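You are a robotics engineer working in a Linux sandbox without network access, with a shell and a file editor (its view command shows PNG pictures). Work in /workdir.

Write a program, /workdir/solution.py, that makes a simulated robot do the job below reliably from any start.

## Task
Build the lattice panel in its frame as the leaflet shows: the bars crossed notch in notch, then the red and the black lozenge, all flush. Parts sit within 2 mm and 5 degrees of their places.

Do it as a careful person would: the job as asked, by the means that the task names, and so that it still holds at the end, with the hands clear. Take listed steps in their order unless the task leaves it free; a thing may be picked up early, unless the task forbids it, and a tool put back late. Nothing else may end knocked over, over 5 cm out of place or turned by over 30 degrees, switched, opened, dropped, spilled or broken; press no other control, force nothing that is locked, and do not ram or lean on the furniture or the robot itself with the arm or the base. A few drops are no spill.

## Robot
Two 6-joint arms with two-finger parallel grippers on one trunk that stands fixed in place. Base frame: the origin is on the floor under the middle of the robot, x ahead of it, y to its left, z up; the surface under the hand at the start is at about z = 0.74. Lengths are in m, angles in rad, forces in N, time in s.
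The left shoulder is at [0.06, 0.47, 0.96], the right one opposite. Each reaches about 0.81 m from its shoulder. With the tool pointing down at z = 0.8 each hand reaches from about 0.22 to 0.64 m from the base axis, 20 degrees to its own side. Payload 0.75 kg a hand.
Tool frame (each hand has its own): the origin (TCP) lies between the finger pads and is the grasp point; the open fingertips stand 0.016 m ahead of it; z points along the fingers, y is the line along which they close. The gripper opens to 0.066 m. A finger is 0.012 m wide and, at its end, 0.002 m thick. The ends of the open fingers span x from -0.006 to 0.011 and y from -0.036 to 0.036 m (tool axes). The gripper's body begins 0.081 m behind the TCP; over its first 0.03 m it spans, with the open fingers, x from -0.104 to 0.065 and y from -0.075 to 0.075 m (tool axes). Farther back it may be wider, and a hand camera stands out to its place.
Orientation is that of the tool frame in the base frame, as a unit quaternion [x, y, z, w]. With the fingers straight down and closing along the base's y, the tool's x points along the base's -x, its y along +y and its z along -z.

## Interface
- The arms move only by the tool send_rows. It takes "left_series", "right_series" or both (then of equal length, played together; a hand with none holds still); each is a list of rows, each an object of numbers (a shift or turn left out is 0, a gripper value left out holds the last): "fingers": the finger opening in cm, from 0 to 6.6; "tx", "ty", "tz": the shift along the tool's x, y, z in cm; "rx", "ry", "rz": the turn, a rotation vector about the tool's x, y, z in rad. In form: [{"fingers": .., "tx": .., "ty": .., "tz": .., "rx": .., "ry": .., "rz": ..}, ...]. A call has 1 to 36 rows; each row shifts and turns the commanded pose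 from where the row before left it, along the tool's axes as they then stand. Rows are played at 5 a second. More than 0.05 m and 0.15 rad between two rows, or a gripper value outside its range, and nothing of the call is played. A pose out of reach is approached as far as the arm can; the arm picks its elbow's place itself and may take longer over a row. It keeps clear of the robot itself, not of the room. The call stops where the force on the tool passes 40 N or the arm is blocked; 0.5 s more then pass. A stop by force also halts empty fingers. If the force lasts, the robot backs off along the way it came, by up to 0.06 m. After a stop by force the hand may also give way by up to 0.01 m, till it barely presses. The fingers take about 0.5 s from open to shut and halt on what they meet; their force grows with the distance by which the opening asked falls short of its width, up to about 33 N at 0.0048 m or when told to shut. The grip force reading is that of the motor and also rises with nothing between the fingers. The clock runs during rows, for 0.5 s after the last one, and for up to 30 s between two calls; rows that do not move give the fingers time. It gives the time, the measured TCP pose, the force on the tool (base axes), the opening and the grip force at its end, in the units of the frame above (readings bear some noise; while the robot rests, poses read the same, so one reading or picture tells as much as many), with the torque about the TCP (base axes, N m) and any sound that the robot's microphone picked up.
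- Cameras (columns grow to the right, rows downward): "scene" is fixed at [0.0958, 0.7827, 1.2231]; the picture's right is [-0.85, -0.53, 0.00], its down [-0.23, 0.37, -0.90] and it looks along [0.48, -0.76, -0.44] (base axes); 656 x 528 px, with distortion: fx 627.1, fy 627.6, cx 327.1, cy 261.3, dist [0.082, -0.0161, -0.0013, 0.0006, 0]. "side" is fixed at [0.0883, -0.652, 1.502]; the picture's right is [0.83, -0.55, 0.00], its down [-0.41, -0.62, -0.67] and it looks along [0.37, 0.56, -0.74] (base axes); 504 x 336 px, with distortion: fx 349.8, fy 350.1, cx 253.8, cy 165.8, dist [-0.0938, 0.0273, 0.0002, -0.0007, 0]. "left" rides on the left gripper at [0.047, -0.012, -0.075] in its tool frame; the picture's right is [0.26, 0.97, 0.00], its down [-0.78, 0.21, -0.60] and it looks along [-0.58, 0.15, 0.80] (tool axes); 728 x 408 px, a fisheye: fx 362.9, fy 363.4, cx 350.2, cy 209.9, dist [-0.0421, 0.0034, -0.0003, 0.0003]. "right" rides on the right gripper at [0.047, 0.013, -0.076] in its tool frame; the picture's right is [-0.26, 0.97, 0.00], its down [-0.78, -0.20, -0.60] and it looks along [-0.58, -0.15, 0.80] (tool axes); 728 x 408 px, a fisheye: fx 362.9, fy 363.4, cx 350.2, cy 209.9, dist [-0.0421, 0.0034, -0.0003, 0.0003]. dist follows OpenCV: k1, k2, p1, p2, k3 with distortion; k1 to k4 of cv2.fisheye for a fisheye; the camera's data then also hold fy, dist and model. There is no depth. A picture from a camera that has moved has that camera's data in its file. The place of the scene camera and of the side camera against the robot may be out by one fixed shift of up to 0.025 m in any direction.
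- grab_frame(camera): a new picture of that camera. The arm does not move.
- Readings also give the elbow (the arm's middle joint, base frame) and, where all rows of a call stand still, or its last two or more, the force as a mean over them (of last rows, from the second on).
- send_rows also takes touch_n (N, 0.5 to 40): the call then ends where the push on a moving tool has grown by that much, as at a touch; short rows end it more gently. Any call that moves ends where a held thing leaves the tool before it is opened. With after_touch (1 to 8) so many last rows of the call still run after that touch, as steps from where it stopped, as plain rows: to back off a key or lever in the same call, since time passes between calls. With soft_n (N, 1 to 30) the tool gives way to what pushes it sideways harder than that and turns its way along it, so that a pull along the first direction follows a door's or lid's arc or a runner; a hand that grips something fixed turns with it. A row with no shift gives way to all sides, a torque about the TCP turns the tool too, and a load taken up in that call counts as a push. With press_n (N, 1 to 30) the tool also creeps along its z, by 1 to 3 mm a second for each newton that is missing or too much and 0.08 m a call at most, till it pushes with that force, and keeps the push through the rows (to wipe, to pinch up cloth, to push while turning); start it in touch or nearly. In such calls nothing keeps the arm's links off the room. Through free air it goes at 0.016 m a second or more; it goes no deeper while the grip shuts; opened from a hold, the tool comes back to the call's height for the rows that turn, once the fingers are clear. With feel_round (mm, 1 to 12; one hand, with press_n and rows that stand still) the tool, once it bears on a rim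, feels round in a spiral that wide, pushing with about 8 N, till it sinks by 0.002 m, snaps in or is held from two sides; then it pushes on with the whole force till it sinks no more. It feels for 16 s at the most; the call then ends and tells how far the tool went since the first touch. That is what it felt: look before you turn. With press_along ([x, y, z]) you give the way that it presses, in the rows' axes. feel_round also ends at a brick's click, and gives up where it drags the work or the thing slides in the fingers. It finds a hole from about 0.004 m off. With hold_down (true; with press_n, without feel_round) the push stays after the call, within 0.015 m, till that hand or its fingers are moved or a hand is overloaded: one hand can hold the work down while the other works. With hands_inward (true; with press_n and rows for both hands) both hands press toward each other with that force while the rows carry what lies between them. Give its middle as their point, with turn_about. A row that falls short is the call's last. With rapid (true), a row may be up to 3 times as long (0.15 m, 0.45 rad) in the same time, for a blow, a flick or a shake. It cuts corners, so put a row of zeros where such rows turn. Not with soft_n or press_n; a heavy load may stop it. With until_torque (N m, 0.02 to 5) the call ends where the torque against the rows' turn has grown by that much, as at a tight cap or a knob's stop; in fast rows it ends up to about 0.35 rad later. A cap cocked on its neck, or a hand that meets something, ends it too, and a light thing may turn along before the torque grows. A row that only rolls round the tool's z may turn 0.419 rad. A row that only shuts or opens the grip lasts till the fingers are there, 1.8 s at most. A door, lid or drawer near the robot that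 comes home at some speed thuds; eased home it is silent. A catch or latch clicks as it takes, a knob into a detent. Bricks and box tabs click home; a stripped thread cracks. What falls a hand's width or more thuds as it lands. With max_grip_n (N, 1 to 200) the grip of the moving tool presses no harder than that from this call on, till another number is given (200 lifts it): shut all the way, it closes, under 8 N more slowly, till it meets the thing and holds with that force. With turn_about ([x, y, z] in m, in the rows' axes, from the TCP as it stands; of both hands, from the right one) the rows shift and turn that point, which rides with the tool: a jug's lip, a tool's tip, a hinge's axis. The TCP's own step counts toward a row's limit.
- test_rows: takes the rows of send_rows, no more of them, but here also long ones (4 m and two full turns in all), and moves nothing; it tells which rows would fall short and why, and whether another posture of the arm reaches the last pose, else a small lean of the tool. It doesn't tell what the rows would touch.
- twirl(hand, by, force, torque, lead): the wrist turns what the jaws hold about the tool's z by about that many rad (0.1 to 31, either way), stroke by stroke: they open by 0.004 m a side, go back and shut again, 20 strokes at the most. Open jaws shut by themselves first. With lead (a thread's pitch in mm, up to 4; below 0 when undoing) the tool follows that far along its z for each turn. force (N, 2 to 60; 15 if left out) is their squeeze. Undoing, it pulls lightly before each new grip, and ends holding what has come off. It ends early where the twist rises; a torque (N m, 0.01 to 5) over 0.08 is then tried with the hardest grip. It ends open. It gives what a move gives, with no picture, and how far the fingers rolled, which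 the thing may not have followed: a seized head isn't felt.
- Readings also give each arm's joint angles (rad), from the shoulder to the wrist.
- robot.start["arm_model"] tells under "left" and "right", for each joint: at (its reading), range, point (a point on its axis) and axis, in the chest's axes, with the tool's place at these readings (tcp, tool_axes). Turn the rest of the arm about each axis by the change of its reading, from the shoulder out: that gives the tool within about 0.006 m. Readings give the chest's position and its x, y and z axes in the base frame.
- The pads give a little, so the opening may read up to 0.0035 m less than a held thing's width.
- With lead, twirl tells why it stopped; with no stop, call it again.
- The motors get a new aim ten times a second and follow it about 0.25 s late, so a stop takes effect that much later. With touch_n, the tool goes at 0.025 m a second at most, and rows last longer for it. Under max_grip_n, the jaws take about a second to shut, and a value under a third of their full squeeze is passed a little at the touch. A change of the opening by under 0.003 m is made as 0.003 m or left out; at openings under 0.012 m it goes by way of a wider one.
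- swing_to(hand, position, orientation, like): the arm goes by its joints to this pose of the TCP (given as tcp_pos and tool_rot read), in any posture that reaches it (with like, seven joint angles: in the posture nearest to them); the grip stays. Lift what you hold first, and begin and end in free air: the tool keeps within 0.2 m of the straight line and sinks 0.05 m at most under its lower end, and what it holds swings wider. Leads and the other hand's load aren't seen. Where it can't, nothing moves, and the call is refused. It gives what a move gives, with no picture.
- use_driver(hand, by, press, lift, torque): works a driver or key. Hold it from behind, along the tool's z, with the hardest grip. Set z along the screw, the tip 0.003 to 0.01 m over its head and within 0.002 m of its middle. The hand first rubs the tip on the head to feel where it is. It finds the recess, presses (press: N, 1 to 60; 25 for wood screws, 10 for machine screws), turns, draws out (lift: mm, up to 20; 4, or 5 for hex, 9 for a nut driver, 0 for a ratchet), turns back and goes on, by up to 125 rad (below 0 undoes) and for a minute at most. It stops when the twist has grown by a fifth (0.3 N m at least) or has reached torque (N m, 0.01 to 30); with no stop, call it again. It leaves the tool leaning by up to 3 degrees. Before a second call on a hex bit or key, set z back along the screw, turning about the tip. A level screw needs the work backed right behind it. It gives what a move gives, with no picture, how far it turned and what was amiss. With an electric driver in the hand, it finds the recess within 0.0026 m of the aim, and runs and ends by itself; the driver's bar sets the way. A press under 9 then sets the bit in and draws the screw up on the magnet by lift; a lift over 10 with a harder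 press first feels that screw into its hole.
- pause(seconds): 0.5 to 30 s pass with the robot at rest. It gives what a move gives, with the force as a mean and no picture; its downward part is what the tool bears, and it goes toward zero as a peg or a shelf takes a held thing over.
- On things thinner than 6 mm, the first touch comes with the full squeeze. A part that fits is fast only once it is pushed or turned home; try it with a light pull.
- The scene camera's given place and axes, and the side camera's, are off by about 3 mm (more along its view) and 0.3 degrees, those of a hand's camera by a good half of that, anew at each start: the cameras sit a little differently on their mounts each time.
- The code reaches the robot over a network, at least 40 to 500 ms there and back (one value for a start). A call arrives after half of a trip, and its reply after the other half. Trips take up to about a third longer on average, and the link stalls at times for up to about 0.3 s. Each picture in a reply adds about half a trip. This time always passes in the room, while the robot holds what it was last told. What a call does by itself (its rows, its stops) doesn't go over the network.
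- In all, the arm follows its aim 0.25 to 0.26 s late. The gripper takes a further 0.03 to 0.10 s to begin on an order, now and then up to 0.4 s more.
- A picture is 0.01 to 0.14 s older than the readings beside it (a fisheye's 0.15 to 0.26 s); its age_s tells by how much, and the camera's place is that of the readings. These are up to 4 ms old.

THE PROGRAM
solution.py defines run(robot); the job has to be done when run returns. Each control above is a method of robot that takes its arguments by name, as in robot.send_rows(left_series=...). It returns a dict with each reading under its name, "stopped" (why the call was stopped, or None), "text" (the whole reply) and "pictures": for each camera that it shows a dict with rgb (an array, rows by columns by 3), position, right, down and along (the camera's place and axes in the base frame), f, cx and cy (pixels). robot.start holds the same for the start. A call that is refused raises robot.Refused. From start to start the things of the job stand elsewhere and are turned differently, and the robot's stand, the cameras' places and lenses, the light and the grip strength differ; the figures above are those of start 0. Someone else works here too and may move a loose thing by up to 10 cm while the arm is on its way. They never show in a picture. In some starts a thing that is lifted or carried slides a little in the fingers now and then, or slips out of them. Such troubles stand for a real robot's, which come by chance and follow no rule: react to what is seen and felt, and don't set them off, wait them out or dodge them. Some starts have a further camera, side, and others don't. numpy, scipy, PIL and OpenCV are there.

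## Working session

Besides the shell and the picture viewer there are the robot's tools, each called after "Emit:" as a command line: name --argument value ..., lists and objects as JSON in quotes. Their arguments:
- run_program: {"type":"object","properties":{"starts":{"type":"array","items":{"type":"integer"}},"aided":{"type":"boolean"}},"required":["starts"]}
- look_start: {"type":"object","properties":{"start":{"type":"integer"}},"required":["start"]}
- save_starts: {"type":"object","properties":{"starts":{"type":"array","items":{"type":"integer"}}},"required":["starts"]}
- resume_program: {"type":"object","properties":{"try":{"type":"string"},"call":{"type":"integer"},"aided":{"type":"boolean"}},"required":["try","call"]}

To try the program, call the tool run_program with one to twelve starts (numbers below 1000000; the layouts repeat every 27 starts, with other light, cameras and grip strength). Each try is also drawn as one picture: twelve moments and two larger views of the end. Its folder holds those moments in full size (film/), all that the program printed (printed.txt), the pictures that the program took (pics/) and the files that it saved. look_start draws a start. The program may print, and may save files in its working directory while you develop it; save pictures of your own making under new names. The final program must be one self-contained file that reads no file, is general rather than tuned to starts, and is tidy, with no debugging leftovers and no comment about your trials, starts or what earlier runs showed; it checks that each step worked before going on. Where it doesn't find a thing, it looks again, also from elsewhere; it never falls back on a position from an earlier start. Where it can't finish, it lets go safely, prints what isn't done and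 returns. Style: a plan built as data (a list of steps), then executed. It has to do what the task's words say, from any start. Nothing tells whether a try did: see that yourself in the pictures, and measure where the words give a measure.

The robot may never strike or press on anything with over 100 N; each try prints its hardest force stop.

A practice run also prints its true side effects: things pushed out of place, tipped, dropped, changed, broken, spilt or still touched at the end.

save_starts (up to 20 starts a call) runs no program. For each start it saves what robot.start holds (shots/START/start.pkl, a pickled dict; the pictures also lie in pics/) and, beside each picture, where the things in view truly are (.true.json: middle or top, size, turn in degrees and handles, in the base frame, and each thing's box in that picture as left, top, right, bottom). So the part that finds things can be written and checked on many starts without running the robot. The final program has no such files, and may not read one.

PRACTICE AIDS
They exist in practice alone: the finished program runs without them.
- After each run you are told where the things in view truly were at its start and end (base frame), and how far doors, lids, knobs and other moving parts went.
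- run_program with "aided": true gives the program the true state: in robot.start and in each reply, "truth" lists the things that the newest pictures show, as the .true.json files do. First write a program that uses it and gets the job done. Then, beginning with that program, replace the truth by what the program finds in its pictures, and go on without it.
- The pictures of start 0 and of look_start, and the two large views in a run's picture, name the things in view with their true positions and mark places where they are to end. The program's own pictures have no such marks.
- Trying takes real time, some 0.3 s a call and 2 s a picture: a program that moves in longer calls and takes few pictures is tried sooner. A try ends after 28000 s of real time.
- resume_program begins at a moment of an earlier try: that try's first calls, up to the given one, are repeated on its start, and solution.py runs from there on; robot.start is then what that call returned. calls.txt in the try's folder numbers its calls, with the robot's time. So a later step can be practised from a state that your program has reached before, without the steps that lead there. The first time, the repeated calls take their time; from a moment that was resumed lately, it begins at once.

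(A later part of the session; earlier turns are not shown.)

```bash
cd /workdir && ls && wc -l src/* && cat build.sh && cat src/a_geom.py src/c_arm.py
```

```text
build.sh
dev
lib.py
pics
r
runs
shots
solution.py
src
start0
tt.py
v
  137 src/a_geom.py
  499 src/b_vision.py
  154 src/c_arm.py
  144 src/d_scene.py
  132 src/e_bench.py
  266 src/f_routes.py
  339 src/g_skills.py
  171 src/z_main.py
 1842 total
#!/bin/bash
# build.sh [main.py] : dev build;  build.sh final : tidy build
cd /workdir
if [ "$1" = final ]; then cat src/[a-z]_*.py | grep -v '# dbg$' > solution.py
elif [ -n "$1" ]; then cat src/[a-y]_*.py $1 dev/wrap.py > solution.py
else cat src/[a-z]_*.py dev/wrap.py > solution.py; fi
python3 -c "compile(open('solution.py').read(),'s','exec')"; wc -l solution.py
"""Builds the lattice panel: six notched bars, then the red and the black lozenge.

Poses are 4 x 4 matrices in the base frame. A part's x runs along it, y through its
thickness and z up; the frame's origin is the middle of its top.
"""
import functools
import itertools
from dataclasses import dataclass, field

import cv2
import numpy as np
from scipy.spatial.transform import Rotation

MM, DEG = 1e-3, np.pi / 180
X, Y, Z = np.eye(3)
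HANDS = ("left", "right")

TABLE = 0.740
PANEL = TABLE + 24 * MM
PITCH = 58 * MM
FRAME_OUT, FRAME_IN = 132 * MM, 112 * MM


# ---------------------------------------------------------------- geometry

def turn(vector):
    return cv2.Rodrigues(np.asarray(vector, float))[0]


def rotvec(matrix):
    return Rotation.from_matrix(matrix).as_rotvec()


def pose(position=(0, 0, 0), rotation=np.eye(3)):
    out = np.eye(4)
    out[:3, :3], out[:3, 3] = rotation, position
    return out


def level(x, y, z, yaw):
    return pose((x, y, z), turn(Z * yaw))


def spin(axis, angle):
    return pose(rotation=turn(axis * angle))


def inverse(m):
    return pose(-m[:3, :3].T @ m[:3, 3], m[:3, :3].T)


def carry(m, points):
    """Points given in a pose's axes, in the outer ones. An array of poses gives a set of points for each."""
    shift = m[:3, 3] if m.ndim == 2 else m[..., None, :3, 3]
    return np.asarray(points) @ np.swapaxes(m[..., :3, :3], -1, -2) + shift


def nudged(m, step):
    """Shifts a pose by step[:3] and turns it about its own origin by step[3:] (base axes)."""
    return pose(m[:3, 3] + step[:3], turn(step[3:]) @ m[:3, :3])


def gap(a, b):
    """The step that nudges b into a."""
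    return np.r_[a[:3, 3] - b[:3, 3], rotvec(a[:3, :3] @ b[:3, :3].T)]


def raised(m, height):
    return pose(Z * height) @ m


def yaw_of(m):
    return np.arctan2(m[1, 0], m[0, 0])


def wrap(angle, period=2 * np.pi):
    return (angle + period / 2) % period - period / 2


def norm(v):
    return np.linalg.norm(v, axis=-1)


def unit(v):
    return v / (norm(v)[..., None] + 1e-15)


def spread(m, shift, tilt, about=None):
    """Covariance of a step of m, given deviations along and about m's own axes."""
    axes = np.kron(np.eye(2), m[:3, :3])
    if about is not None:
        axes[:3, 3:] = np.cross(m[:3, :3].T, m[:3, 3] - about).T
    sigma = np.r_[np.ones(3) * shift * MM, np.ones(3) * tilt * DEG]
    return axes * sigma ** 2 @ axes.T


# ---------------------------------------------------------------- kinematics

UPPER_ARM, ELBOW_BEND, FOREARM, HAND_LENGTH = 0.30585, 0.196, 0.300, 0.1998
SHOULDER = {"left": np.array([0.06, 0.47, 0.96]), "right": np.array([0.06, -0.47, 0.96])}
POINTING_DOWN = spin(Y, np.pi)


def forward(hand, q):
    waist = turn(Z * q[0])
    elbow = SHOULDER[hand] + waist @ turn(Y * (q[1] + ELBOW_BEND))[:, 2] * UPPER_ARM
    forearm = waist @ turn(Y * (q[1] + q[2]))
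    tool = forearm @ turn(Z * q[3]) @ turn(Y * q[4]) @ turn(Z * q[5])
    return pose(elbow + forearm[:, 2] * FOREARM + tool[:, 2] * HAND_LENGTH, tool)


def wrist_of(hand, tool):
    return tool[..., :3, 3] - tool[..., :3, 2] * HAND_LENGTH - SHOULDER[hand]


def joints(hand, tool):
    """The joint angles for a tool pose, or for an array of them."""
    w = wrist_of(hand, tool)
    bend = np.arccos(np.clip((norm(w) ** 2 - UPPER_ARM ** 2 - FOREARM ** 2) / (2 * UPPER_ARM * FOREARM), -1, 1))
    waist = np.arctan2(w[..., 1], w[..., 0])
    lift = np.arctan2(norm(w[..., :2]), w[..., 2]) - np.arctan2(FOREARM * np.sin(bend), UPPER_ARM + FOREARM * np.cos(bend))
    (cw, sw), (cf, sf) = ((np.cos(angle)[..., None], np.sin(angle)[..., None]) for angle in (waist, lift + bend))
    x, y, z = (tool[..., k, :3] for k in range(3))
    outward, across = cw * x + sw * y, cw * y - sw * x
    under, along = cf * outward - sf * z, sf * outward + cf * z
    return np.stack([waist, lift - ELBOW_BEND, bend + ELBOW_BEND, np.arctan2(across[..., 2], under[..., 2]),
                     np.arccos(np.clip(along[..., 2], -1, 1)), np.arctan2(along[..., 1], -along[..., 0])], -1)


def hand_pose(position, yaw=0.0, lean=0.0, side=0.0):
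    """Fingers down and the camera behind them; lean points them ahead, side to the left."""
    return level(*position, yaw) @ spin(X, side) @ spin(Y, -lean) @ POINTING_DOWN


def read_pose(reading, hand):
    return pose(reading[hand + "_tcp_pos"], Rotation.from_quat(reading[hand + "_tool_rot"]).as_matrix())


# ---------------------------------------------------------------- moving the arms

JOINT_RANGE = np.array([[-3.03, -1.7, 0.38, -3.0, 0.1, -3.03], [3.03, 1.222, 3.05, 3.0, 2.18, 3.03]])
JOINT_MARGIN = np.array([0.05, 0.035, 0.05, 0.1, 0.04, 0.11])
REACH, FULL_REACH = 0.5945, 0.6025
STIFFNESS = np.array([43, 265, 227, 10.5, 37, 10.4])    # of the joints, in N m / rad
OPEN = 66 * MM
TIP = np.array([3.4, 0, 15.5]) * MM


def within_reach(hand, tool, reach=REACH):
    """The pose itself, or the nearest one towards the shoulder that the wrist gets to."""
    w = wrist_of(hand, tool)
    level_reach = np.sqrt(reach ** 2 - w[2] ** 2)
    return pose(np.r_[w[:2] * min(0, level_reach / norm(w[:2]) - 1), 0]) @ tool


def between(a, b, count):
    step = gap(b, a)
    return [nudged(a, step * k / count) for k in range(1, count + 1)]


def as_row(a, b):
    step = inverse(a) @ b
    return dict(zip(("tx", "ty", "tz", "rx", "ry", "rz"), np.r_[step[:3, 3] * 100, rotvec(step[:3, :3])].tolist()))


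class Arm:
    """One arm. Its joints sag and stick, so every command leads the wanted angle by that much."""

    def __init__(self, robot, hand):
        self.robot, self.hand = robot, hand
        self.take(robot.start)
        self.aim = read_pose(robot.start, hand)
        self.given_mount = inverse(self.aim) @ camera_pose(robot.start["pictures"][hand])
        self.model = ArmModel(hand, self.given_mount)
        self.lead_error = np.zeros((2, 6))
        self.held = None    # the Part in the fingers, with its place in the tool's axes

    def take(self, reading):
        self.q = joints(self.hand, read_pose(reading, self.hand))
        self.opening = reading[self.hand + "_grip_width"]
        self.stopped = reading["stopped"]

    @property
    def tool(self):
        return self.model.tool(self.q)

    def effort(self, tools, spare=1.0):
        """How awkward each of these tool poses is for the arm; infinite where it is out of reach.

        Plans keep the whole margin to the arm's limits to spare, so that carrying them out may use some of it.
        """
        q, stretch = self.model.joints(tools), norm(wrist_of(self.hand, tools))
        low, high = JOINT_RANGE + np.outer((spare, -spare), JOINT_MARGIN)
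        within = (stretch < FULL_REACH - spare * (FULL_REACH - REACH)) & ((q > low) & (q < high)).all(-1)
        cost = (ramp(stretch, REACH - 0.025, REACH) ** 2 + 0.4 * ramp(q[..., 1], 1.12, 1.19) ** 2
                + 2 * ramp(q[..., 4], 0.6, 0.14) ** 2 + ramp(np.abs(q[..., 3]), 1.0, 2.5) + (q[..., 5] / 3) ** 4
                + 0.4 * ramp(tools[..., 1, 1], 0.3, -1))
        return np.where(within, cost, np.inf)

    def look(self):
        picture = self.robot.grab_frame(camera=self.hand)["pictures"][self.hand]
        view = View(self.hand, picture, self.opening, self.given_mount).calibrate(self.model)
        self.q = view.q
        return view

    def leads(self, q):
        """The command's lead on each joint while its angle falls, and while it rises."""
        upper, fore = np.sin(q[1] + ELBOW_BEND), np.sin(q[1] + q[2])
        middle = np.array([0, -1 - 17 * upper - 9 * fore, -6.5, 0, 0, 0])
        half = np.array([2.4, 11.5 + 7.5 * upper - 3 * fore, 6, 2.2, 3.5, 2.5])
        return np.array([middle - half, middle + half]) * 1e-3 + self.lead_error

    def jump(self, target):
        """Swings by the joints to a pose, which also sets the commanded pose anew."""
        q = self.model.joints(target)
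        self.aim = forward(self.hand, q + self.leads(q).mean(0))
        self.take(self.robot.swing_to(hand=self.hand, position=self.aim[:3, 3].tolist(),
                                      orientation=Rotation.from_matrix(self.aim[:3, :3]).as_quat().tolist()))

    def rows_to(self, q):
        """The rows that take the command on to these joint angles."""
        aim = forward(self.hand, q)
        step = gap(aim, self.aim)
        stages = [self.aim] + between(self.aim, aim, 1 + int(max(norm(step[:3]) / 0.048, norm(step[3:]) / 0.145)))
        self.aim = aim
        return [as_row(a, b) for a, b in zip(stages, stages[1:])]

    def follow(self, path, fingers=None, free=False):
        """Runs through true tool poses, one a row. In free air, it learns the leads from where it ends."""
        first = q = self.q
        lead = joints(self.hand, self.aim) - q
        rows = []
        for target in path:
            wanted = self.model.joints(within_reach(self.hand, target, FULL_REACH)).clip(*JOINT_RANGE)
            lead = np.clip(lead + 12 * (wanted - q), *self.leads(wanted))
            before, q = q, wanted
            rows += self.rows_to(q + lead)
        self.send(rows + [{}], fingers)
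        if free and not self.stopped:
            for j in np.flatnonzero((np.abs(self.q - first) > 3e-3) & (np.abs(q - before) > 1e-4) & (np.abs(q - self.q) < 0.015)):
                edge = int(q[j] > before[j])
                self.lead_error[edge, j] += 0.12 * (lead[j] + q[j] - self.q[j] - self.leads(q)[edge, j])
        note("follow", hand=self.hand, first=first, before=before, wanted=q, lead=lead, got=self.q, edges=self.leads(q), free=free, n=len(rows), target=path[-1], tool=self.tool)  # dbg

    def send(self, rows, fingers=None):
        if fingers is not None:
            rows[0]["fingers"] = fingers * 100
        for k in range(0, len(rows), 36):
            self.take(self.robot.send_rows(**{self.hand + "_series": rows[k:k + 36]}))
            if self.stopped:
                print("STOPPED", self.stopped)  # dbg
                self.aim = forward(self.hand, self.q)
                break

    def pushing(self, forces):
        """The rows that make the fingertips push from where they are, with one force a row."""
        low, high = self.leads(self.q)
        tips = np.array([carry(forward(self.hand, self.q + step), TIP) for step in 1e-4 * np.eye(7, 6)])
        rows = []
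        for force in forces:
            give = (tips[:6] - tips[6]) / 1e-4 @ force / STIFFNESS
            rows += self.rows_to(self.q + give + low + (high - low) * ramp(give, -2e-3, 2e-3))
        return rows

    def push(self, *forces):
        self.send(self.pushing(forces))

    def set_fingers(self, opening):
        """Eases off any push, then sets the opening."""
        self.send(self.pushing([0 * Z] * 2) + [{"fingers": opening * 100}])
        if self.stopped:
            self.send([{}], opening)

    def glide(self, target, step=8 * MM, fingers=None, free=True):
        """A short straight move that slows down towards its end."""
        start = self.tool
        change = gap(target, start)
        count = 1 + int(1.5 * max(norm(change[:3]), norm(change[3:]) * 0.12) / step)
        self.follow([nudged(start, change * np.sin(np.pi / 2 * k / count)) for k in range(1, count + 1)], fingers, free)

    def route(self, start, target):
        """Poses from start to target: the wrist on a straight line, the hand turning as its joints allow."""
        qa, qb = self.model.joints(start), self.model.joints(target)
        span = max(norm(target[:3, 3] - start[:3, 3]) / 0.042, np.abs(qb - qa).max() / 0.14, norm(gap(target, start)[3:]) / 0.13)
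        count = 2 + int(span * 1.15)
        pace = np.minimum(np.minimum(np.arange(count) + 0.7, np.arange(count)[::-1] + 0.3), 2)
        path = []
        for t in np.cumsum(pace) / pace.sum():
            rotation = self.model.tool(qa + (qb - qa) * t)[:3, :3]
            path.append(within_reach(self.hand, pose(start[:3, 3] + (target[:3, 3] - start[:3, 3]) * t, rotation)))
        return path[:-1] + [target]
```

```bash
cd /workdir && cat src/b_vision.py
```

```text
# ---------------------------------------------------------------- models of the things

def box(x0, x1, y0, y1, z0, z1):
    return np.array([(x0, y0), (x1, y0), (x1, y1), (x0, y1)]) * MM, z0 * MM, z1 * MM


def all_round(prisms):
    return [(outline @ turn(Z * k * np.pi / 2)[:2, :2].T, z0, z1) for outline, z0, z1 in prisms for k in range(4)]


def planes_of(prism):
    """Eight rows (normal, offset) that bound a prism."""
    outline, z0, z1 = prism
    sides = unit(np.cross(np.c_[np.roll(outline, -1, 0) - outline, np.zeros(len(outline))], Z))
    rows = [np.r_[n, n[:2] @ p] for n, p in zip(sides, outline)] + [np.r_[Z, z1], np.r_[-Z, -z0]]
    return np.array(rows + rows[-1:] * (8 - len(rows)))


class Shape:
    """Points along the edges of a union of prisms, and the coarse blocks that hide things behind it."""

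    def __init__(self, cue, size, prisms, blocks, step):
        self.cue, self.size = cue, np.array(size) * MM
        self.blocks = np.array([planes_of(b) for b in blocks])
        rows = []
        for prism in prisms:
            outline, z0, z1 = prism
            sides = planes_of(prism)[:len(outline), :3]
            for k, (a, b) in enumerate(zip(outline, np.roll(outline, -1, 0))):
                rows += self.sample(np.r_[a, z1], np.r_[b, z1], Z, sides[k], step)
                rows += self.sample(np.r_[a, z0], np.r_[b, z0], -Z, sides[k], step)
                rows += self.sample(np.r_[a, z0], np.r_[a, z1], sides[k - 1], sides[k], step)
        rows = np.array(rows)
        solids = np.array([planes_of(p) for p in prisms])
        for a, b in ((1, -1), (-1, 1)):
            beside = rows[:, 0] + 1e-4 * (a * rows[:, 2] + b * rows[:, 3])
            rows = rows[~(solids[..., :3] @ beside.T < solids[..., 3:]).all(1).any(0)]
        self.edges = rows

    @staticmethod
    def sample(a, b, face, other_face, step):
        count = max(2, int(norm(b - a) / (step * MM)))
        return [(a + (b - a) * t, unit(b - a), face, other_face) for t in (np.arange(count) + 0.5) / count]


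def bar_shape():
    cuts = [-119.5, -62.3, -53.7, -4.3, 4.3, 53.7, 62.3, 119.5]
    prisms = [box(-119.5, 119.5, -4, 4, -10, 0)] + [box(a, b, -4, 4, 0, 10) for a, b in zip(cuts[::2], cuts[1::2])]
    return Shape("bar", (239, 8, 20), prisms, [box(-119.5, 119.5, -4, 4, -10, 10)], 2.5)


def slat_shape(cue, bevel):
    """The bevelled edges mirror the room, so a slat looks a little slimmer than it is."""
    tip, side, top = 34.5 - bevel, 3.5 - bevel, 9.5 - bevel
    prism = np.array([(-tip, 0), (-31, -side), (31, -side), (tip, 0), (31, side), (-31, side)]) * MM, -top * MM, top * MM
    return Shape(cue, (69, 7, 19), [prism], [prism], 1.3)


def frame_shape():
    cuts = [-112, -62.6, -53.4, -4.6, 4.6, 53.4, 62.6, 120]
    rail = [box(120, 132, -120, 132, -20, 0)] + [box(112, 120, a, b, -20, 0) for a, b in zip(cuts[::2], cuts[1::2])]
    return Shape("frame", (264, 264, 20), all_round(rail), all_round([box(112, 132, -132, 132, -20, 0)]), 3.5)


def finger_outline(opening):
    """Edge points of both fingers in the tool frame, as rows of a Shape's edges."""
    a, b, c, d, e = np.array([(8.24, 0.08, 15.67), (-1.42, -0.06, 15.32), (-21.43, 5.58, -40),
                              (8.24, 1.86, 15.67), (15.48, 17.3, -20)]) * MM
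    rows = np.array(Shape.sample(a, b, Z, Z, 1) + Shape.sample(b, b + 0.6 * (c - b), -X, -X, 1.5)
                    + Shape.sample(d, d + 0.8 * (e - d), Y, Y, 1.5))
    rows[:, 0, 1] += opening / 2
    return np.concatenate([rows, rows * (1, -1, 1)])


SHAPES = {"frame": frame_shape(), "bar": bar_shape(), "red": slat_shape("red", 0.1), "black": slat_shape("black", 0.4)}
FINGER_HULLS = [
    np.array([(8.3, 0, 15.7), (8.3, 1.8, 15.7), (-1.5, 0, 15.4), (-1.5, 1.8, 15.4), (-28, 7.4, -58), (-28, 28, -58),
              (19.5, 26, -39.5), (18.3, 6, -39.5), (18, 28, -60), (19, 8, -60)]) * MM,
    np.array([(17 + 11.5 * np.cos(a), y, -52 + 11.5 * np.sin(a)) for a in np.arange(0, 6.2, 0.62) for y in (7, 29)]
             + list(itertools.product((-25, 20), (7, 29), (-60, -85)))) * MM]


# ---------------------------------------------------------------- pictures

def ramp(value, zero, one):
    return np.clip((value - zero) / (one - zero), 0, 1)


def lookup(image, pixels):
    flat = pixels.reshape(len(pixels), -1, 2).astype(np.float32)
    values = cv2.remap(image, flat[..., 0], flat[..., 1], cv2.INTER_LINEAR, borderMode=cv2.BORDER_CONSTANT)
    return values.reshape(pixels.shape[:-1] + image.shape[2:]).astype(np.float32)


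def camera_pose(picture):
    u, _, vt = np.linalg.svd(np.array([picture["right"], picture["down"], picture["along"]]).T)
    return pose(picture["position"], u @ vt)


class View:
    """A hand camera's picture, with the joint angles and the finger opening that go with it."""

    def __init__(self, hand, picture, opening, given_mount):
        self.hand, self.rgb, self.opening = hand, picture["rgb"], opening
        self.focal = np.array([picture["f"], picture["fy"]])
        self.centre = np.array([picture["cx"], picture["cy"]])
        self.distortion = np.r_[picture["dist"][::-1], 1]
        self.camera = camera_pose(picture)
        self.q = joints(hand, self.camera @ inverse(given_mount))
        self.tool = self.clear = self.cast = self.maps = None

    def calibrate(self, model):
        self.tool = model.tool(self.q)
        self.camera = self.tool @ model.mount
        self.cast, self.maps = model.cast, {}
        self.clear = np.zeros(self.rgb.shape[:2], np.uint8)
        cv2.circle(self.clear, tuple(self.centre.astype(int).tolist()), 372, 1, -1)
        for hull, side in itertools.product(FINGER_HULLS, (1, -1)):
            points = (hull + Y * self.opening / 2) * (1, side, 1)
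            points = np.concatenate([(points[:, None] * t + points * (1 - t)).reshape(-1, 3) for t in (0.25, 0.5)])
            cv2.fillConvexPoly(self.clear, cv2.convexHull(self.pixels(carry(self.tool, points)).astype(np.int32)), 0)
        self.clear = cv2.erode(self.clear, np.ones((7, 7), np.uint8), borderValue=0)
        return self

    @property
    def eye(self):
        return self.camera[:3, 3]

    def pixels(self, points):
        local = (points - self.eye) @ self.camera[:3, :3]
        radius = np.hypot(local[..., 0], local[..., 1]) + 1e-12
        angle = np.minimum(np.arctan2(radius, local[..., 2]), 1.6)
        scale = angle * np.polyval(self.distortion, angle ** 2) / radius
        return local[..., :2] * scale[..., None] * self.focal + self.centre

    def colours(self):
        """Log brightness and the red-green and green-blue log ratios, without the camera's cast."""
        logs = np.log(cv2.GaussianBlur(self.rgb.astype(np.float32), (0, 0), 0.9) + 8) - self.cast.astype(np.float32)
        return logs.max(2), logs[..., 0] - logs[..., 1], logs[..., 1] - logs[..., 2]

    def cue(self, name):
        """How much each pixel looks like the named material, from 0 to 255."""
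        if not self.maps:
            light, rg, gb = self.colours()
            lit = ramp(light, np.log(32), np.log(52))
            likeness = {
                "frame": ramp(rg + gb, 0.1, 0.25) * ramp(rg, 0.9, 0.7),
                "wood": ramp(rg + gb, -0.05, 0.03),
                "table": ramp(rg + gb, 0, -0.3) * lit,
                "red": ramp(rg, 0.45, 0.8),
                "bar": ramp(rg + gb, -0.15, -0.03) * ramp(rg, 0.25, 0.12) * ramp(light, np.log(70), np.log(150)),
                "black": ramp(light, np.log(115), np.log(70)) * ramp(rg + gb, -0.32, -0.17) * ramp(rg, 0.45, 0.25),
                "finger": ramp(light, np.log(150), np.log(40))}
            self.maps = {material: (255 * layer).astype(np.uint8) for material, layer in likeness.items()}
        return self.maps[name]

    def likeness(self, name, pixels):
        return lookup(self.cue(name), pixels) / 255

    def smoothed(self, name, width):
        """The picture with its shadows lifted and a fourth layer for the named material, blurred for edges this wide."""
        material = self.clear * (76 + 0.7 * self.cue("wood" if name == "bar" else name).astype(np.float32))
        layers = np.dstack([15.9 * np.sqrt(self.rgb, dtype=np.float32), material])
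        return cv2.GaussianBlur(layers, (0, 0), 0.5 * width).round().astype(np.uint8)


def hidden(eye, points, scenery):
    """Which points lie behind the blocks of the (shape, pose) pairs."""
    out = np.zeros(len(points), bool)
    for shape, place in scenery:
        back = inverse(place)
        start, end = carry(back, points), carry(back, eye)
        normals, offsets = shape.blocks[..., :3], shape.blocks[..., 3:] - 0.05 * MM
        room, rate = offsets - normals @ start.T, normals @ (end - start).T + 1e-12
        reach = room / rate
        out |= (np.where(rate < 0, reach, 0).max(1).clip(0) < np.where(rate > 0, reach, 1).min(1)).any(0)
    return out


# ---------------------------------------------------------------- fitting models to pictures

@dataclass
class Fit:
    pose: np.ndarray
    information: np.ndarray = field(default_factory=lambda: np.zeros((6, 6)))
    seen: float = 0.0       # the share of the outline that is in view
    support: float = 0.0    # the share of that which lies on an edge of the right colour
    detail: float = 0.0     # the same share among all its edges in view, inner ones too


def visible_edges(view, shape, place, scenery):
    """The edge points that the view can show, their tangents, outward directions, and which are outline."""
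    points = carry(place, shape.edges[:, 0])
    tangent, face, other_face = (shape.edges[:, k] @ place[:3, :3].T for k in (1, 2, 3))
    sight = unit(view.eye - points)
    facing = np.array([(sight * face).sum(1), (sight * other_face).sum(1)])
    outward = unit(np.cross(tangent, sight))
    outward *= np.sign((outward * (face + other_face)).sum(1))[:, None]
    keep = (facing.max(0) > 0) & (np.abs((tangent * sight).sum(1)) < 0.97)
    keep[keep] = ~hidden(view.eye, points[keep], [(shape, place)])
    rim = keep & (facing.min(0) <= 0)
    rim[rim] = ~hidden(view.eye, (points + 0.4 * MM * outward - 0.04 * sight)[rim], [(shape, place)])
    if shape.cue in ("red", "black"):   # lacquer mirrors the room where it is seen at a slant
        rim &= ~((facing > 0) & (facing < 0.25)).any(0)
    whole = max(rim.sum(), 1)
    keep &= rim | (np.abs(facing).min(0) > 0.07)
    keep &= lookup(view.clear, view.pixels(points)) > 0.5
    keep[keep] = ~hidden(view.eye, points[keep], scenery)
    return points[keep], tangent[keep], outward[keep], rim[keep], (rim & keep).sum() / whole


def edge_normals(view, points, tangent, outward):
    """Where edge points lie in the picture, and the directions there that lead outward across their edges."""
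    at = view.pixels(points)
    normal = unit(view.pixels(points + 1e-4 * tangent) - at)[:, ::-1] * (-1, 1)
    return at, normal * np.sign(((view.pixels(points + 1e-4 * outward) - at) * normal).sum(1))[:, None]


def find_edges(view, cue, points, tangent, outward, rim, radius):
    """Searches across each edge point; gives the pixels found, the normals there and which are good."""
    at, normal = edge_normals(view, points, tangent, outward)
    along = normal[:, ::-1] * (-1, 1)
    offsets = np.arange(-radius - 3, radius + 3.1, 0.5)
    line = at[:, None] + normal[:, None] * offsets[:, None]
    material = view.likeness("wood" if cue in ("bar", "frame") and radius <= 3 else cue, line)
    rows = np.arange(len(at))
    if radius > 3:
        drop = cv2.filter2D(material, -1, np.r_[np.ones(6), 0, -np.ones(6)][None] / 6)[:, 6:-6]
        best = (drop - 0.25 * np.abs(offsets[6:-6]) / radius).argmax(1)
        return line[rows, best + 6], normal, rim & (drop[rows, best] > 0.3)
    colour = np.mean([lookup(view.rgb, line + k * along[:, None]) for k in (-1, 0, 1)], 0)
    contrast = norm(np.roll(colour, -2, 1) - np.roll(colour, 2, 1))
    best = contrast[:, 6:-6].argmax(1) + 6
    before, peak, after = (contrast[rows, best + k] for k in (-1, 0, 1))
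    shift = offsets[best] + 0.25 * np.clip((before - after) / (before - 2 * peak + after - 1e-6), -2, 2)
    least = np.minimum(14, 5 + 0.06 * norm(colour[rows, best]))
    good = (peak > least) & (peak >= before) & (peak >= after) & (material[rows, best - 5] > 0.3)
    return at + normal * shift[:, None], normal, good


def refine(view, place, guess, covariance, points, found, normal, scale):
    """Robust Gauss-Newton steps that bring the points onto the edges found for them."""
    local, prior = carry(inverse(place), points), np.linalg.inv(covariance)
    for k in range(5):
        points = carry(place, local)
        at = view.pixels(points)
        miss = ((at - found) * normal).sum(1)
        slope = np.stack([((view.pixels(points + 1e-5 * axis) - at) * normal).sum(1) for axis in (X, Y, Z)], 1) / 1e-5
        jacobian = np.c_[slope, np.cross(points - place[:3, 3], slope)]
        sigma = max(0.6, scale / (1.5 + k))
        weight = 0.25 / (sigma * (1 + (miss / sigma) ** 2)) ** 2
        information = jacobian.T * weight @ jacobian
        place = nudged(place, -np.linalg.solve(information + prior, jacobian.T @ (weight * miss) + prior @ gap(place, guess)))
    return place, information, miss


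def fit(view, shape, guess, covariance, scenery=(), radii=(12, 6, 3, 2), start=None):
    """Moves a shape from the guess onto its edges in the picture."""
    place = guess if start is None else start
    for radius in radii:
        points, tangent, outward, rim, seen = visible_edges(view, shape, place, scenery)
        if rim.sum() < 12:
            return Fit(guess)
        found, normal, good = find_edges(view, shape.cue, points, tangent, outward, rim, radius)
        place, information, miss = refine(view, place, guess, covariance, points[good], found[good], normal[good], radius)
    near = np.abs(miss) < np.maximum(1.2, 0.55 * MM * view.focal[0] / norm(points[good] - view.eye))
    return Fit(place, information, seen, (rim[good] & near).sum() / rim.sum(), near.sum() / len(points))


def edge_scores(views, shape, place, steps, scenery, width):
    """How well the views show the shape's edges, from 0 to 1, after each of these small steps from the place."""
    total, count = np.zeros(len(steps)), 8
    for view in views:
        points, tangent, outward, rim, _ = visible_edges(view, shape, place, scenery)
        if len(points):
            at, normal = edge_normals(view, points, tangent, outward)
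            slope = np.stack([view.pixels(points + 1e-4 * axis) - at for axis in (X, Y, Z)], 2) / 1e-4
            jacobian = np.dstack([slope, np.cross((points - place[:3, 3])[:, None], slope)]).astype(np.float32)
            at = at.astype(np.float32) + np.tensordot(steps.astype(np.float32), jacobian, (1, 2))
            across = (width * normal).astype(np.float32)
            inside, outside = (lookup(view.smoothed(shape.cue, width), at + side) for side in (-across, across))
            contrast = np.square(inside - outside) @ np.float32((1, 1, 1, 0))
            weight = np.where(np.abs(tangent @ place[:3, 0]) < 0.5, 4.0 if shape.cue == "bar" else 0.7, 1.0)
            total += (contrast / (contrast + 500) * np.maximum(inside[..., 3], outside[..., 3] * ~rim)) @ weight / 255
            count += weight.sum()
    return total / count


DRAWS = np.r_[np.zeros((1, 6)), np.random.default_rng(0).normal(size=(900, 6))]


def search(views, shape, guess, covariance, scenery=(), widths=(4, 2.5, 2.5, 1.5, 1.5)):
    """The pose near the guess that the views bear out best, and its score."""
    place, doubt, prior = guess, covariance, np.linalg.inv(covariance)
    for width in widths:
        steps = DRAWS @ np.linalg.cholesky(doubt).T
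        away = steps + gap(place, guess)
        scores = edge_scores(views, shape, place, steps, scenery, width) - 0.004 * (away @ prior * away).sum(1)
        best = steps[np.argsort(-scores)[:25]]
        place, doubt = nudged(place, best[0]), 1.5 * (best - best[0]).T @ (best - best[0]) / 25 + 0.03 * doubt
    return place, edge_scores(views, shape, place, DRAWS[:1], scenery, 1.5)[0]


def notch_contrast(views, place):
    """How clearly the views show the edges of a bar's notches where this pose puts them."""
    contrast = []
    for view in views:
        points, tangent, _, _, _ = visible_edges(view, SHAPES["bar"], place, ())
        points = points[(np.abs(tangent @ place[:3, 0]) < 0.5) & (np.abs(carry(inverse(place), points)[:, 0]) < 0.1)]
        if len(points):
            line = lookup(view.rgb, view.pixels(points[:, None] + np.linspace(-3, 3, 13)[:, None] * MM * place[:3, 0]))
            contrast += list(norm(line[:, 3:] - line[:, :-3]).max(1))
    return np.mean(contrast) if contrast else 0.0


def fit_fingers(view, mount):
    """The tool's pose in the camera's frame, from the fingers' outline."""
    view.camera = np.eye(4)
    place = guess = inverse(mount)
    edges = finger_outline(view.opening)
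    for radius in (16, 8, 3, 2):
        points, tangent, outward = carry(place, edges[:, 0]), edges[:, 1] @ place[:3, :3].T, edges[:, 2] @ place[:3, :3].T
        found, normal, good = find_edges(view, "finger", points, tangent, outward, np.ones(len(points), bool), radius)
        place, information, _ = refine(view, place, guess, spread(guess, 2, 0.3, np.zeros(3)),
                                       points[good], found[good], normal[good], radius)
    return Fit(place, information)


# ---------------------------------------------------------------- searching the table

CELL = 2 * MM


class Ground:
    """A grid over a stretch of the table, onto which pictures are laid out."""

    def __init__(self, x0, x1, y0, y1):
        self.origin = np.array([x0, y0])
        self.points = np.stack(np.meshgrid(np.arange(x0, x1, CELL), np.arange(y0, y1, CELL), indexing="ij"), -1)

    @classmethod
    def around(cls, place, half):
        x, y = place[:2, 3]
        return cls(x - half, x + half, y - half, y + half)

    def at_height(self, height):
        return np.dstack([self.points, np.full(self.points.shape[:2], height)])

    def cells(self, points):
        """Column and row of the points in a map over this grid."""
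        return (points[..., 1::-1] - self.origin[::-1]) / CELL

    def bare(self, views):
        """How plainly the best view shows the table itself at each spot."""
        points, best = self.at_height(TABLE), 0
        for view in views:
            at = view.pixels(points)
            best = np.maximum(best, lookup(view.clear, at) * view.likeness("table", at))
        return best

    def average(self, views, cue, height):
        """The cue's mean over the views at this height, and how well each spot is seen."""
        points = self.at_height(height)
        total = weights = 0
        for view in views:
            at, sight = view.pixels(points), view.eye - points
            weight = lookup(view.clear, at) * ramp(sight[..., 2] / norm(sight), 0.4, 0.85) * ramp(norm(sight), 0.75, 0.4)
            total, weights = total + weight * view.likeness(cue, at), weights + weight
        return total / (weights + 1e-6), np.minimum(weights * 4, 1)

    def matches(self, views, shape, height, yaws, count, within=np.inf):
        """The best level poses of a shape that lie apart from each other, each with a score up to 1."""
        mean, known = self.average(views, shape.cue, height)
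        evidence = ((mean - 0.5) * known).astype(np.float32)
        score, yaw_at, out = np.full(evidence.shape, -1.0), np.zeros(evidence.shape), []
        for yaw in yaws:
            kernel = template(shape, yaw)
            match = cv2.filter2D(evidence, -1, kernel, borderType=cv2.BORDER_CONSTANT) + kernel.sum() / 2
            score, yaw_at = np.maximum(match, score), np.where(match > score, yaw, yaw_at)
        score[norm(self.points - self.points.mean((0, 1))) > within] = -1
        for _ in range(count):
            at = np.unravel_index(score.argmax(), score.shape)
            place = level(*self.points[at], height, yaw_at[at])
            out.append((float(score[at]), place))
            local = np.abs((self.points - place[:2, 3]) @ place[:2, :2])
            score[(local < shape.size[:2] / 2 + (10 * MM, 15 * MM)).all(-1)] = -1
        return out


def template(shape, yaw):
    """A kernel that favours the shape's material inside its outline and none around it."""
    half = shape.size[:2] / 2
    ticks = np.arange(-int(norm(half + 16 * MM) / CELL), int(norm(half + 16 * MM) / CELL) + 1) * CELL
    local = np.stack(np.meshgrid(ticks, ticks, indexing="ij"), -1) @ turn(Z * yaw)[:2, :2]
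    outside = (np.abs(local) - half).max(-1)
    if shape.cue == "frame":
        outside = np.maximum(outside, FRAME_IN - FRAME_OUT - outside)
    core = ramp(outside, 1 * MM, -1 * MM)
    around = ramp(np.abs(outside - 12 * MM), 4 * MM, 2 * MM)
    ends = around * (np.abs(local[..., 1]) < half[1]) * (shape.cue == "black")
    return (core / core.sum() - around / around.sum() - 0.8 * ends / max(ends.sum(), 1)).astype(np.float32)


# ---------------------------------------------------------------- calibration

@dataclass
class ArmModel:
    """What turns joint readings into the true poses of a hand and its camera."""
    hand: str
    mount: np.ndarray
    offsets: np.ndarray = field(default_factory=lambda: np.zeros(9))
    cast: np.ndarray = field(default_factory=lambda: np.zeros(3))

    def tool(self, q):
        return pose(self.offsets[6:]) @ forward(self.hand, q + self.offsets[:6])

    def joints(self, tool):
        return joints(self.hand, pose(-self.offsets[6:]) @ tool) - self.offsets[:6]


def camera_spread(view, place, shift, tilt):
    """How a thing's pose seems to vary because the camera's pose is uncertain."""
    return spread(place, shift, tilt, view.eye)


def whitener(information, slack):
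    return np.linalg.inv(np.linalg.cholesky(np.linalg.inv(information + 1e-3 * np.eye(6)) + slack))


def solve_arms(given, frame, sightings, finger_fits):
    """Joint offsets, camera mounts and the frame's pose that best explain the sightings."""
    prior = np.r_[np.array([15, 15, 20, 30, 30, 45]) * 1e-3, np.ones(3) * 1.5 * MM, np.ones(3) * 2 * MM, np.ones(3) * 0.3 * DEG]

    def unpack(v):
        models = {}
        for hand, own in zip(HANDS, v[3:].reshape(2, -1) * prior):
            models[hand] = ArmModel(hand, nudged(given[hand].mount, own[9:]), own[:9], given[hand].cast)
        return models, nudged(frame, np.array([v[0], v[1], 0, 0, 0, v[2]]) * 0.03)

    def misses(v):
        models, place = unpack(v)
        out = [v]
        for view, camera, found, white in sightings:
            model = models[view.hand]
            out.append(white @ gap(camera @ inverse(model.tool(view.q) @ model.mount) @ place, found))
        for hand, found, white in finger_fits:
            out.append(white @ gap(inverse(models[hand].mount), found))
        return np.concatenate(out)

    v = np.zeros(33)
    for scale in (1e3, 30, 10, 4, 3, 3):
        miss = misses(v)
        weight = np.r_[np.ones(33), np.repeat(1 / (1 + (norm(miss[33:].reshape(-1, 6)) / scale) ** 2), 6)]
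        jacobian = np.array([misses(v + 1e-4 * step) - miss for step in np.eye(33)]).T / 1e-4
        v -= np.linalg.solve(jacobian.T * weight @ jacobian, jacobian.T @ (weight * miss))
    return unpack(v)


def colour_cast(views):
    """A camera's tint, as log gains of red, green and blue, judged by the table's blue."""
    samples = []
    for view in views:
        light, rg, gb = view.colours()
        blue = (rg + gb < -0.15) & (light > np.log(80)) & (view.clear > 0)
        samples.append(np.c_[rg[blue], gb[blue]][::20])
    rg, gb = np.median(np.concatenate(samples), 0)
    return np.array([rg + 0.11, 0, -gb - 0.20]).clip(-0.12, 0.12)


def find_frame(views):
    return Ground(0.2, 0.85, -0.35, 0.45).matches(views, SHAPES["frame"], PANEL, np.arange(-45, 45, 3) * DEG, 1)[0]


def calibrate(views, given):
    """Calibrates both arms on their pictures of the frame; gives their models and the frame's pose."""
    finger_fits = []
    for view in views:
        found = fit_fingers(view.calibrate(given[view.hand]), given[view.hand].mount)
        finger_fits.append((view.hand, found.pose, whitener(found.information, spread(found.pose, 1.0, 0.5))))
        view.calibrate(given[view.hand])
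    shape, frame = SHAPES["frame"], find_frame(views)[1]
    for shift, tilt, radii in ((8, 2.5, (24, 24, 12, 12, 6, 3, 2)), (4, 1.5, (20, 12, 6, 3, 2)), (2, 0.7, (10, 5, 3, 2))):
        sightings = []
        for view in views:
            start = frame
            if shift > 5:
                yaws = yaw_of(frame) + np.arange(-6, 7, 2) * DEG
                start = Ground.around(frame, 0.2).matches([view], shape, PANEL, yaws, 1, 0.045)[0][1]
            found = fit(view, shape, frame, camera_spread(view, frame, shift, tilt), radii=radii, start=start)
            if found.seen > 0.25 and found.support > 0.65:
                slack = camera_spread(view, frame, 0.5, 0.15) + spread(frame, 0.05, 0.02)
                sightings.append((view, view.camera, found.pose, whitener(found.information, slack)))
        models, frame = solve_arms(given, frame, sightings, finger_fits)
        for view in views:
            view.calibrate(models[view.hand])
    return models, frame, sightings
```

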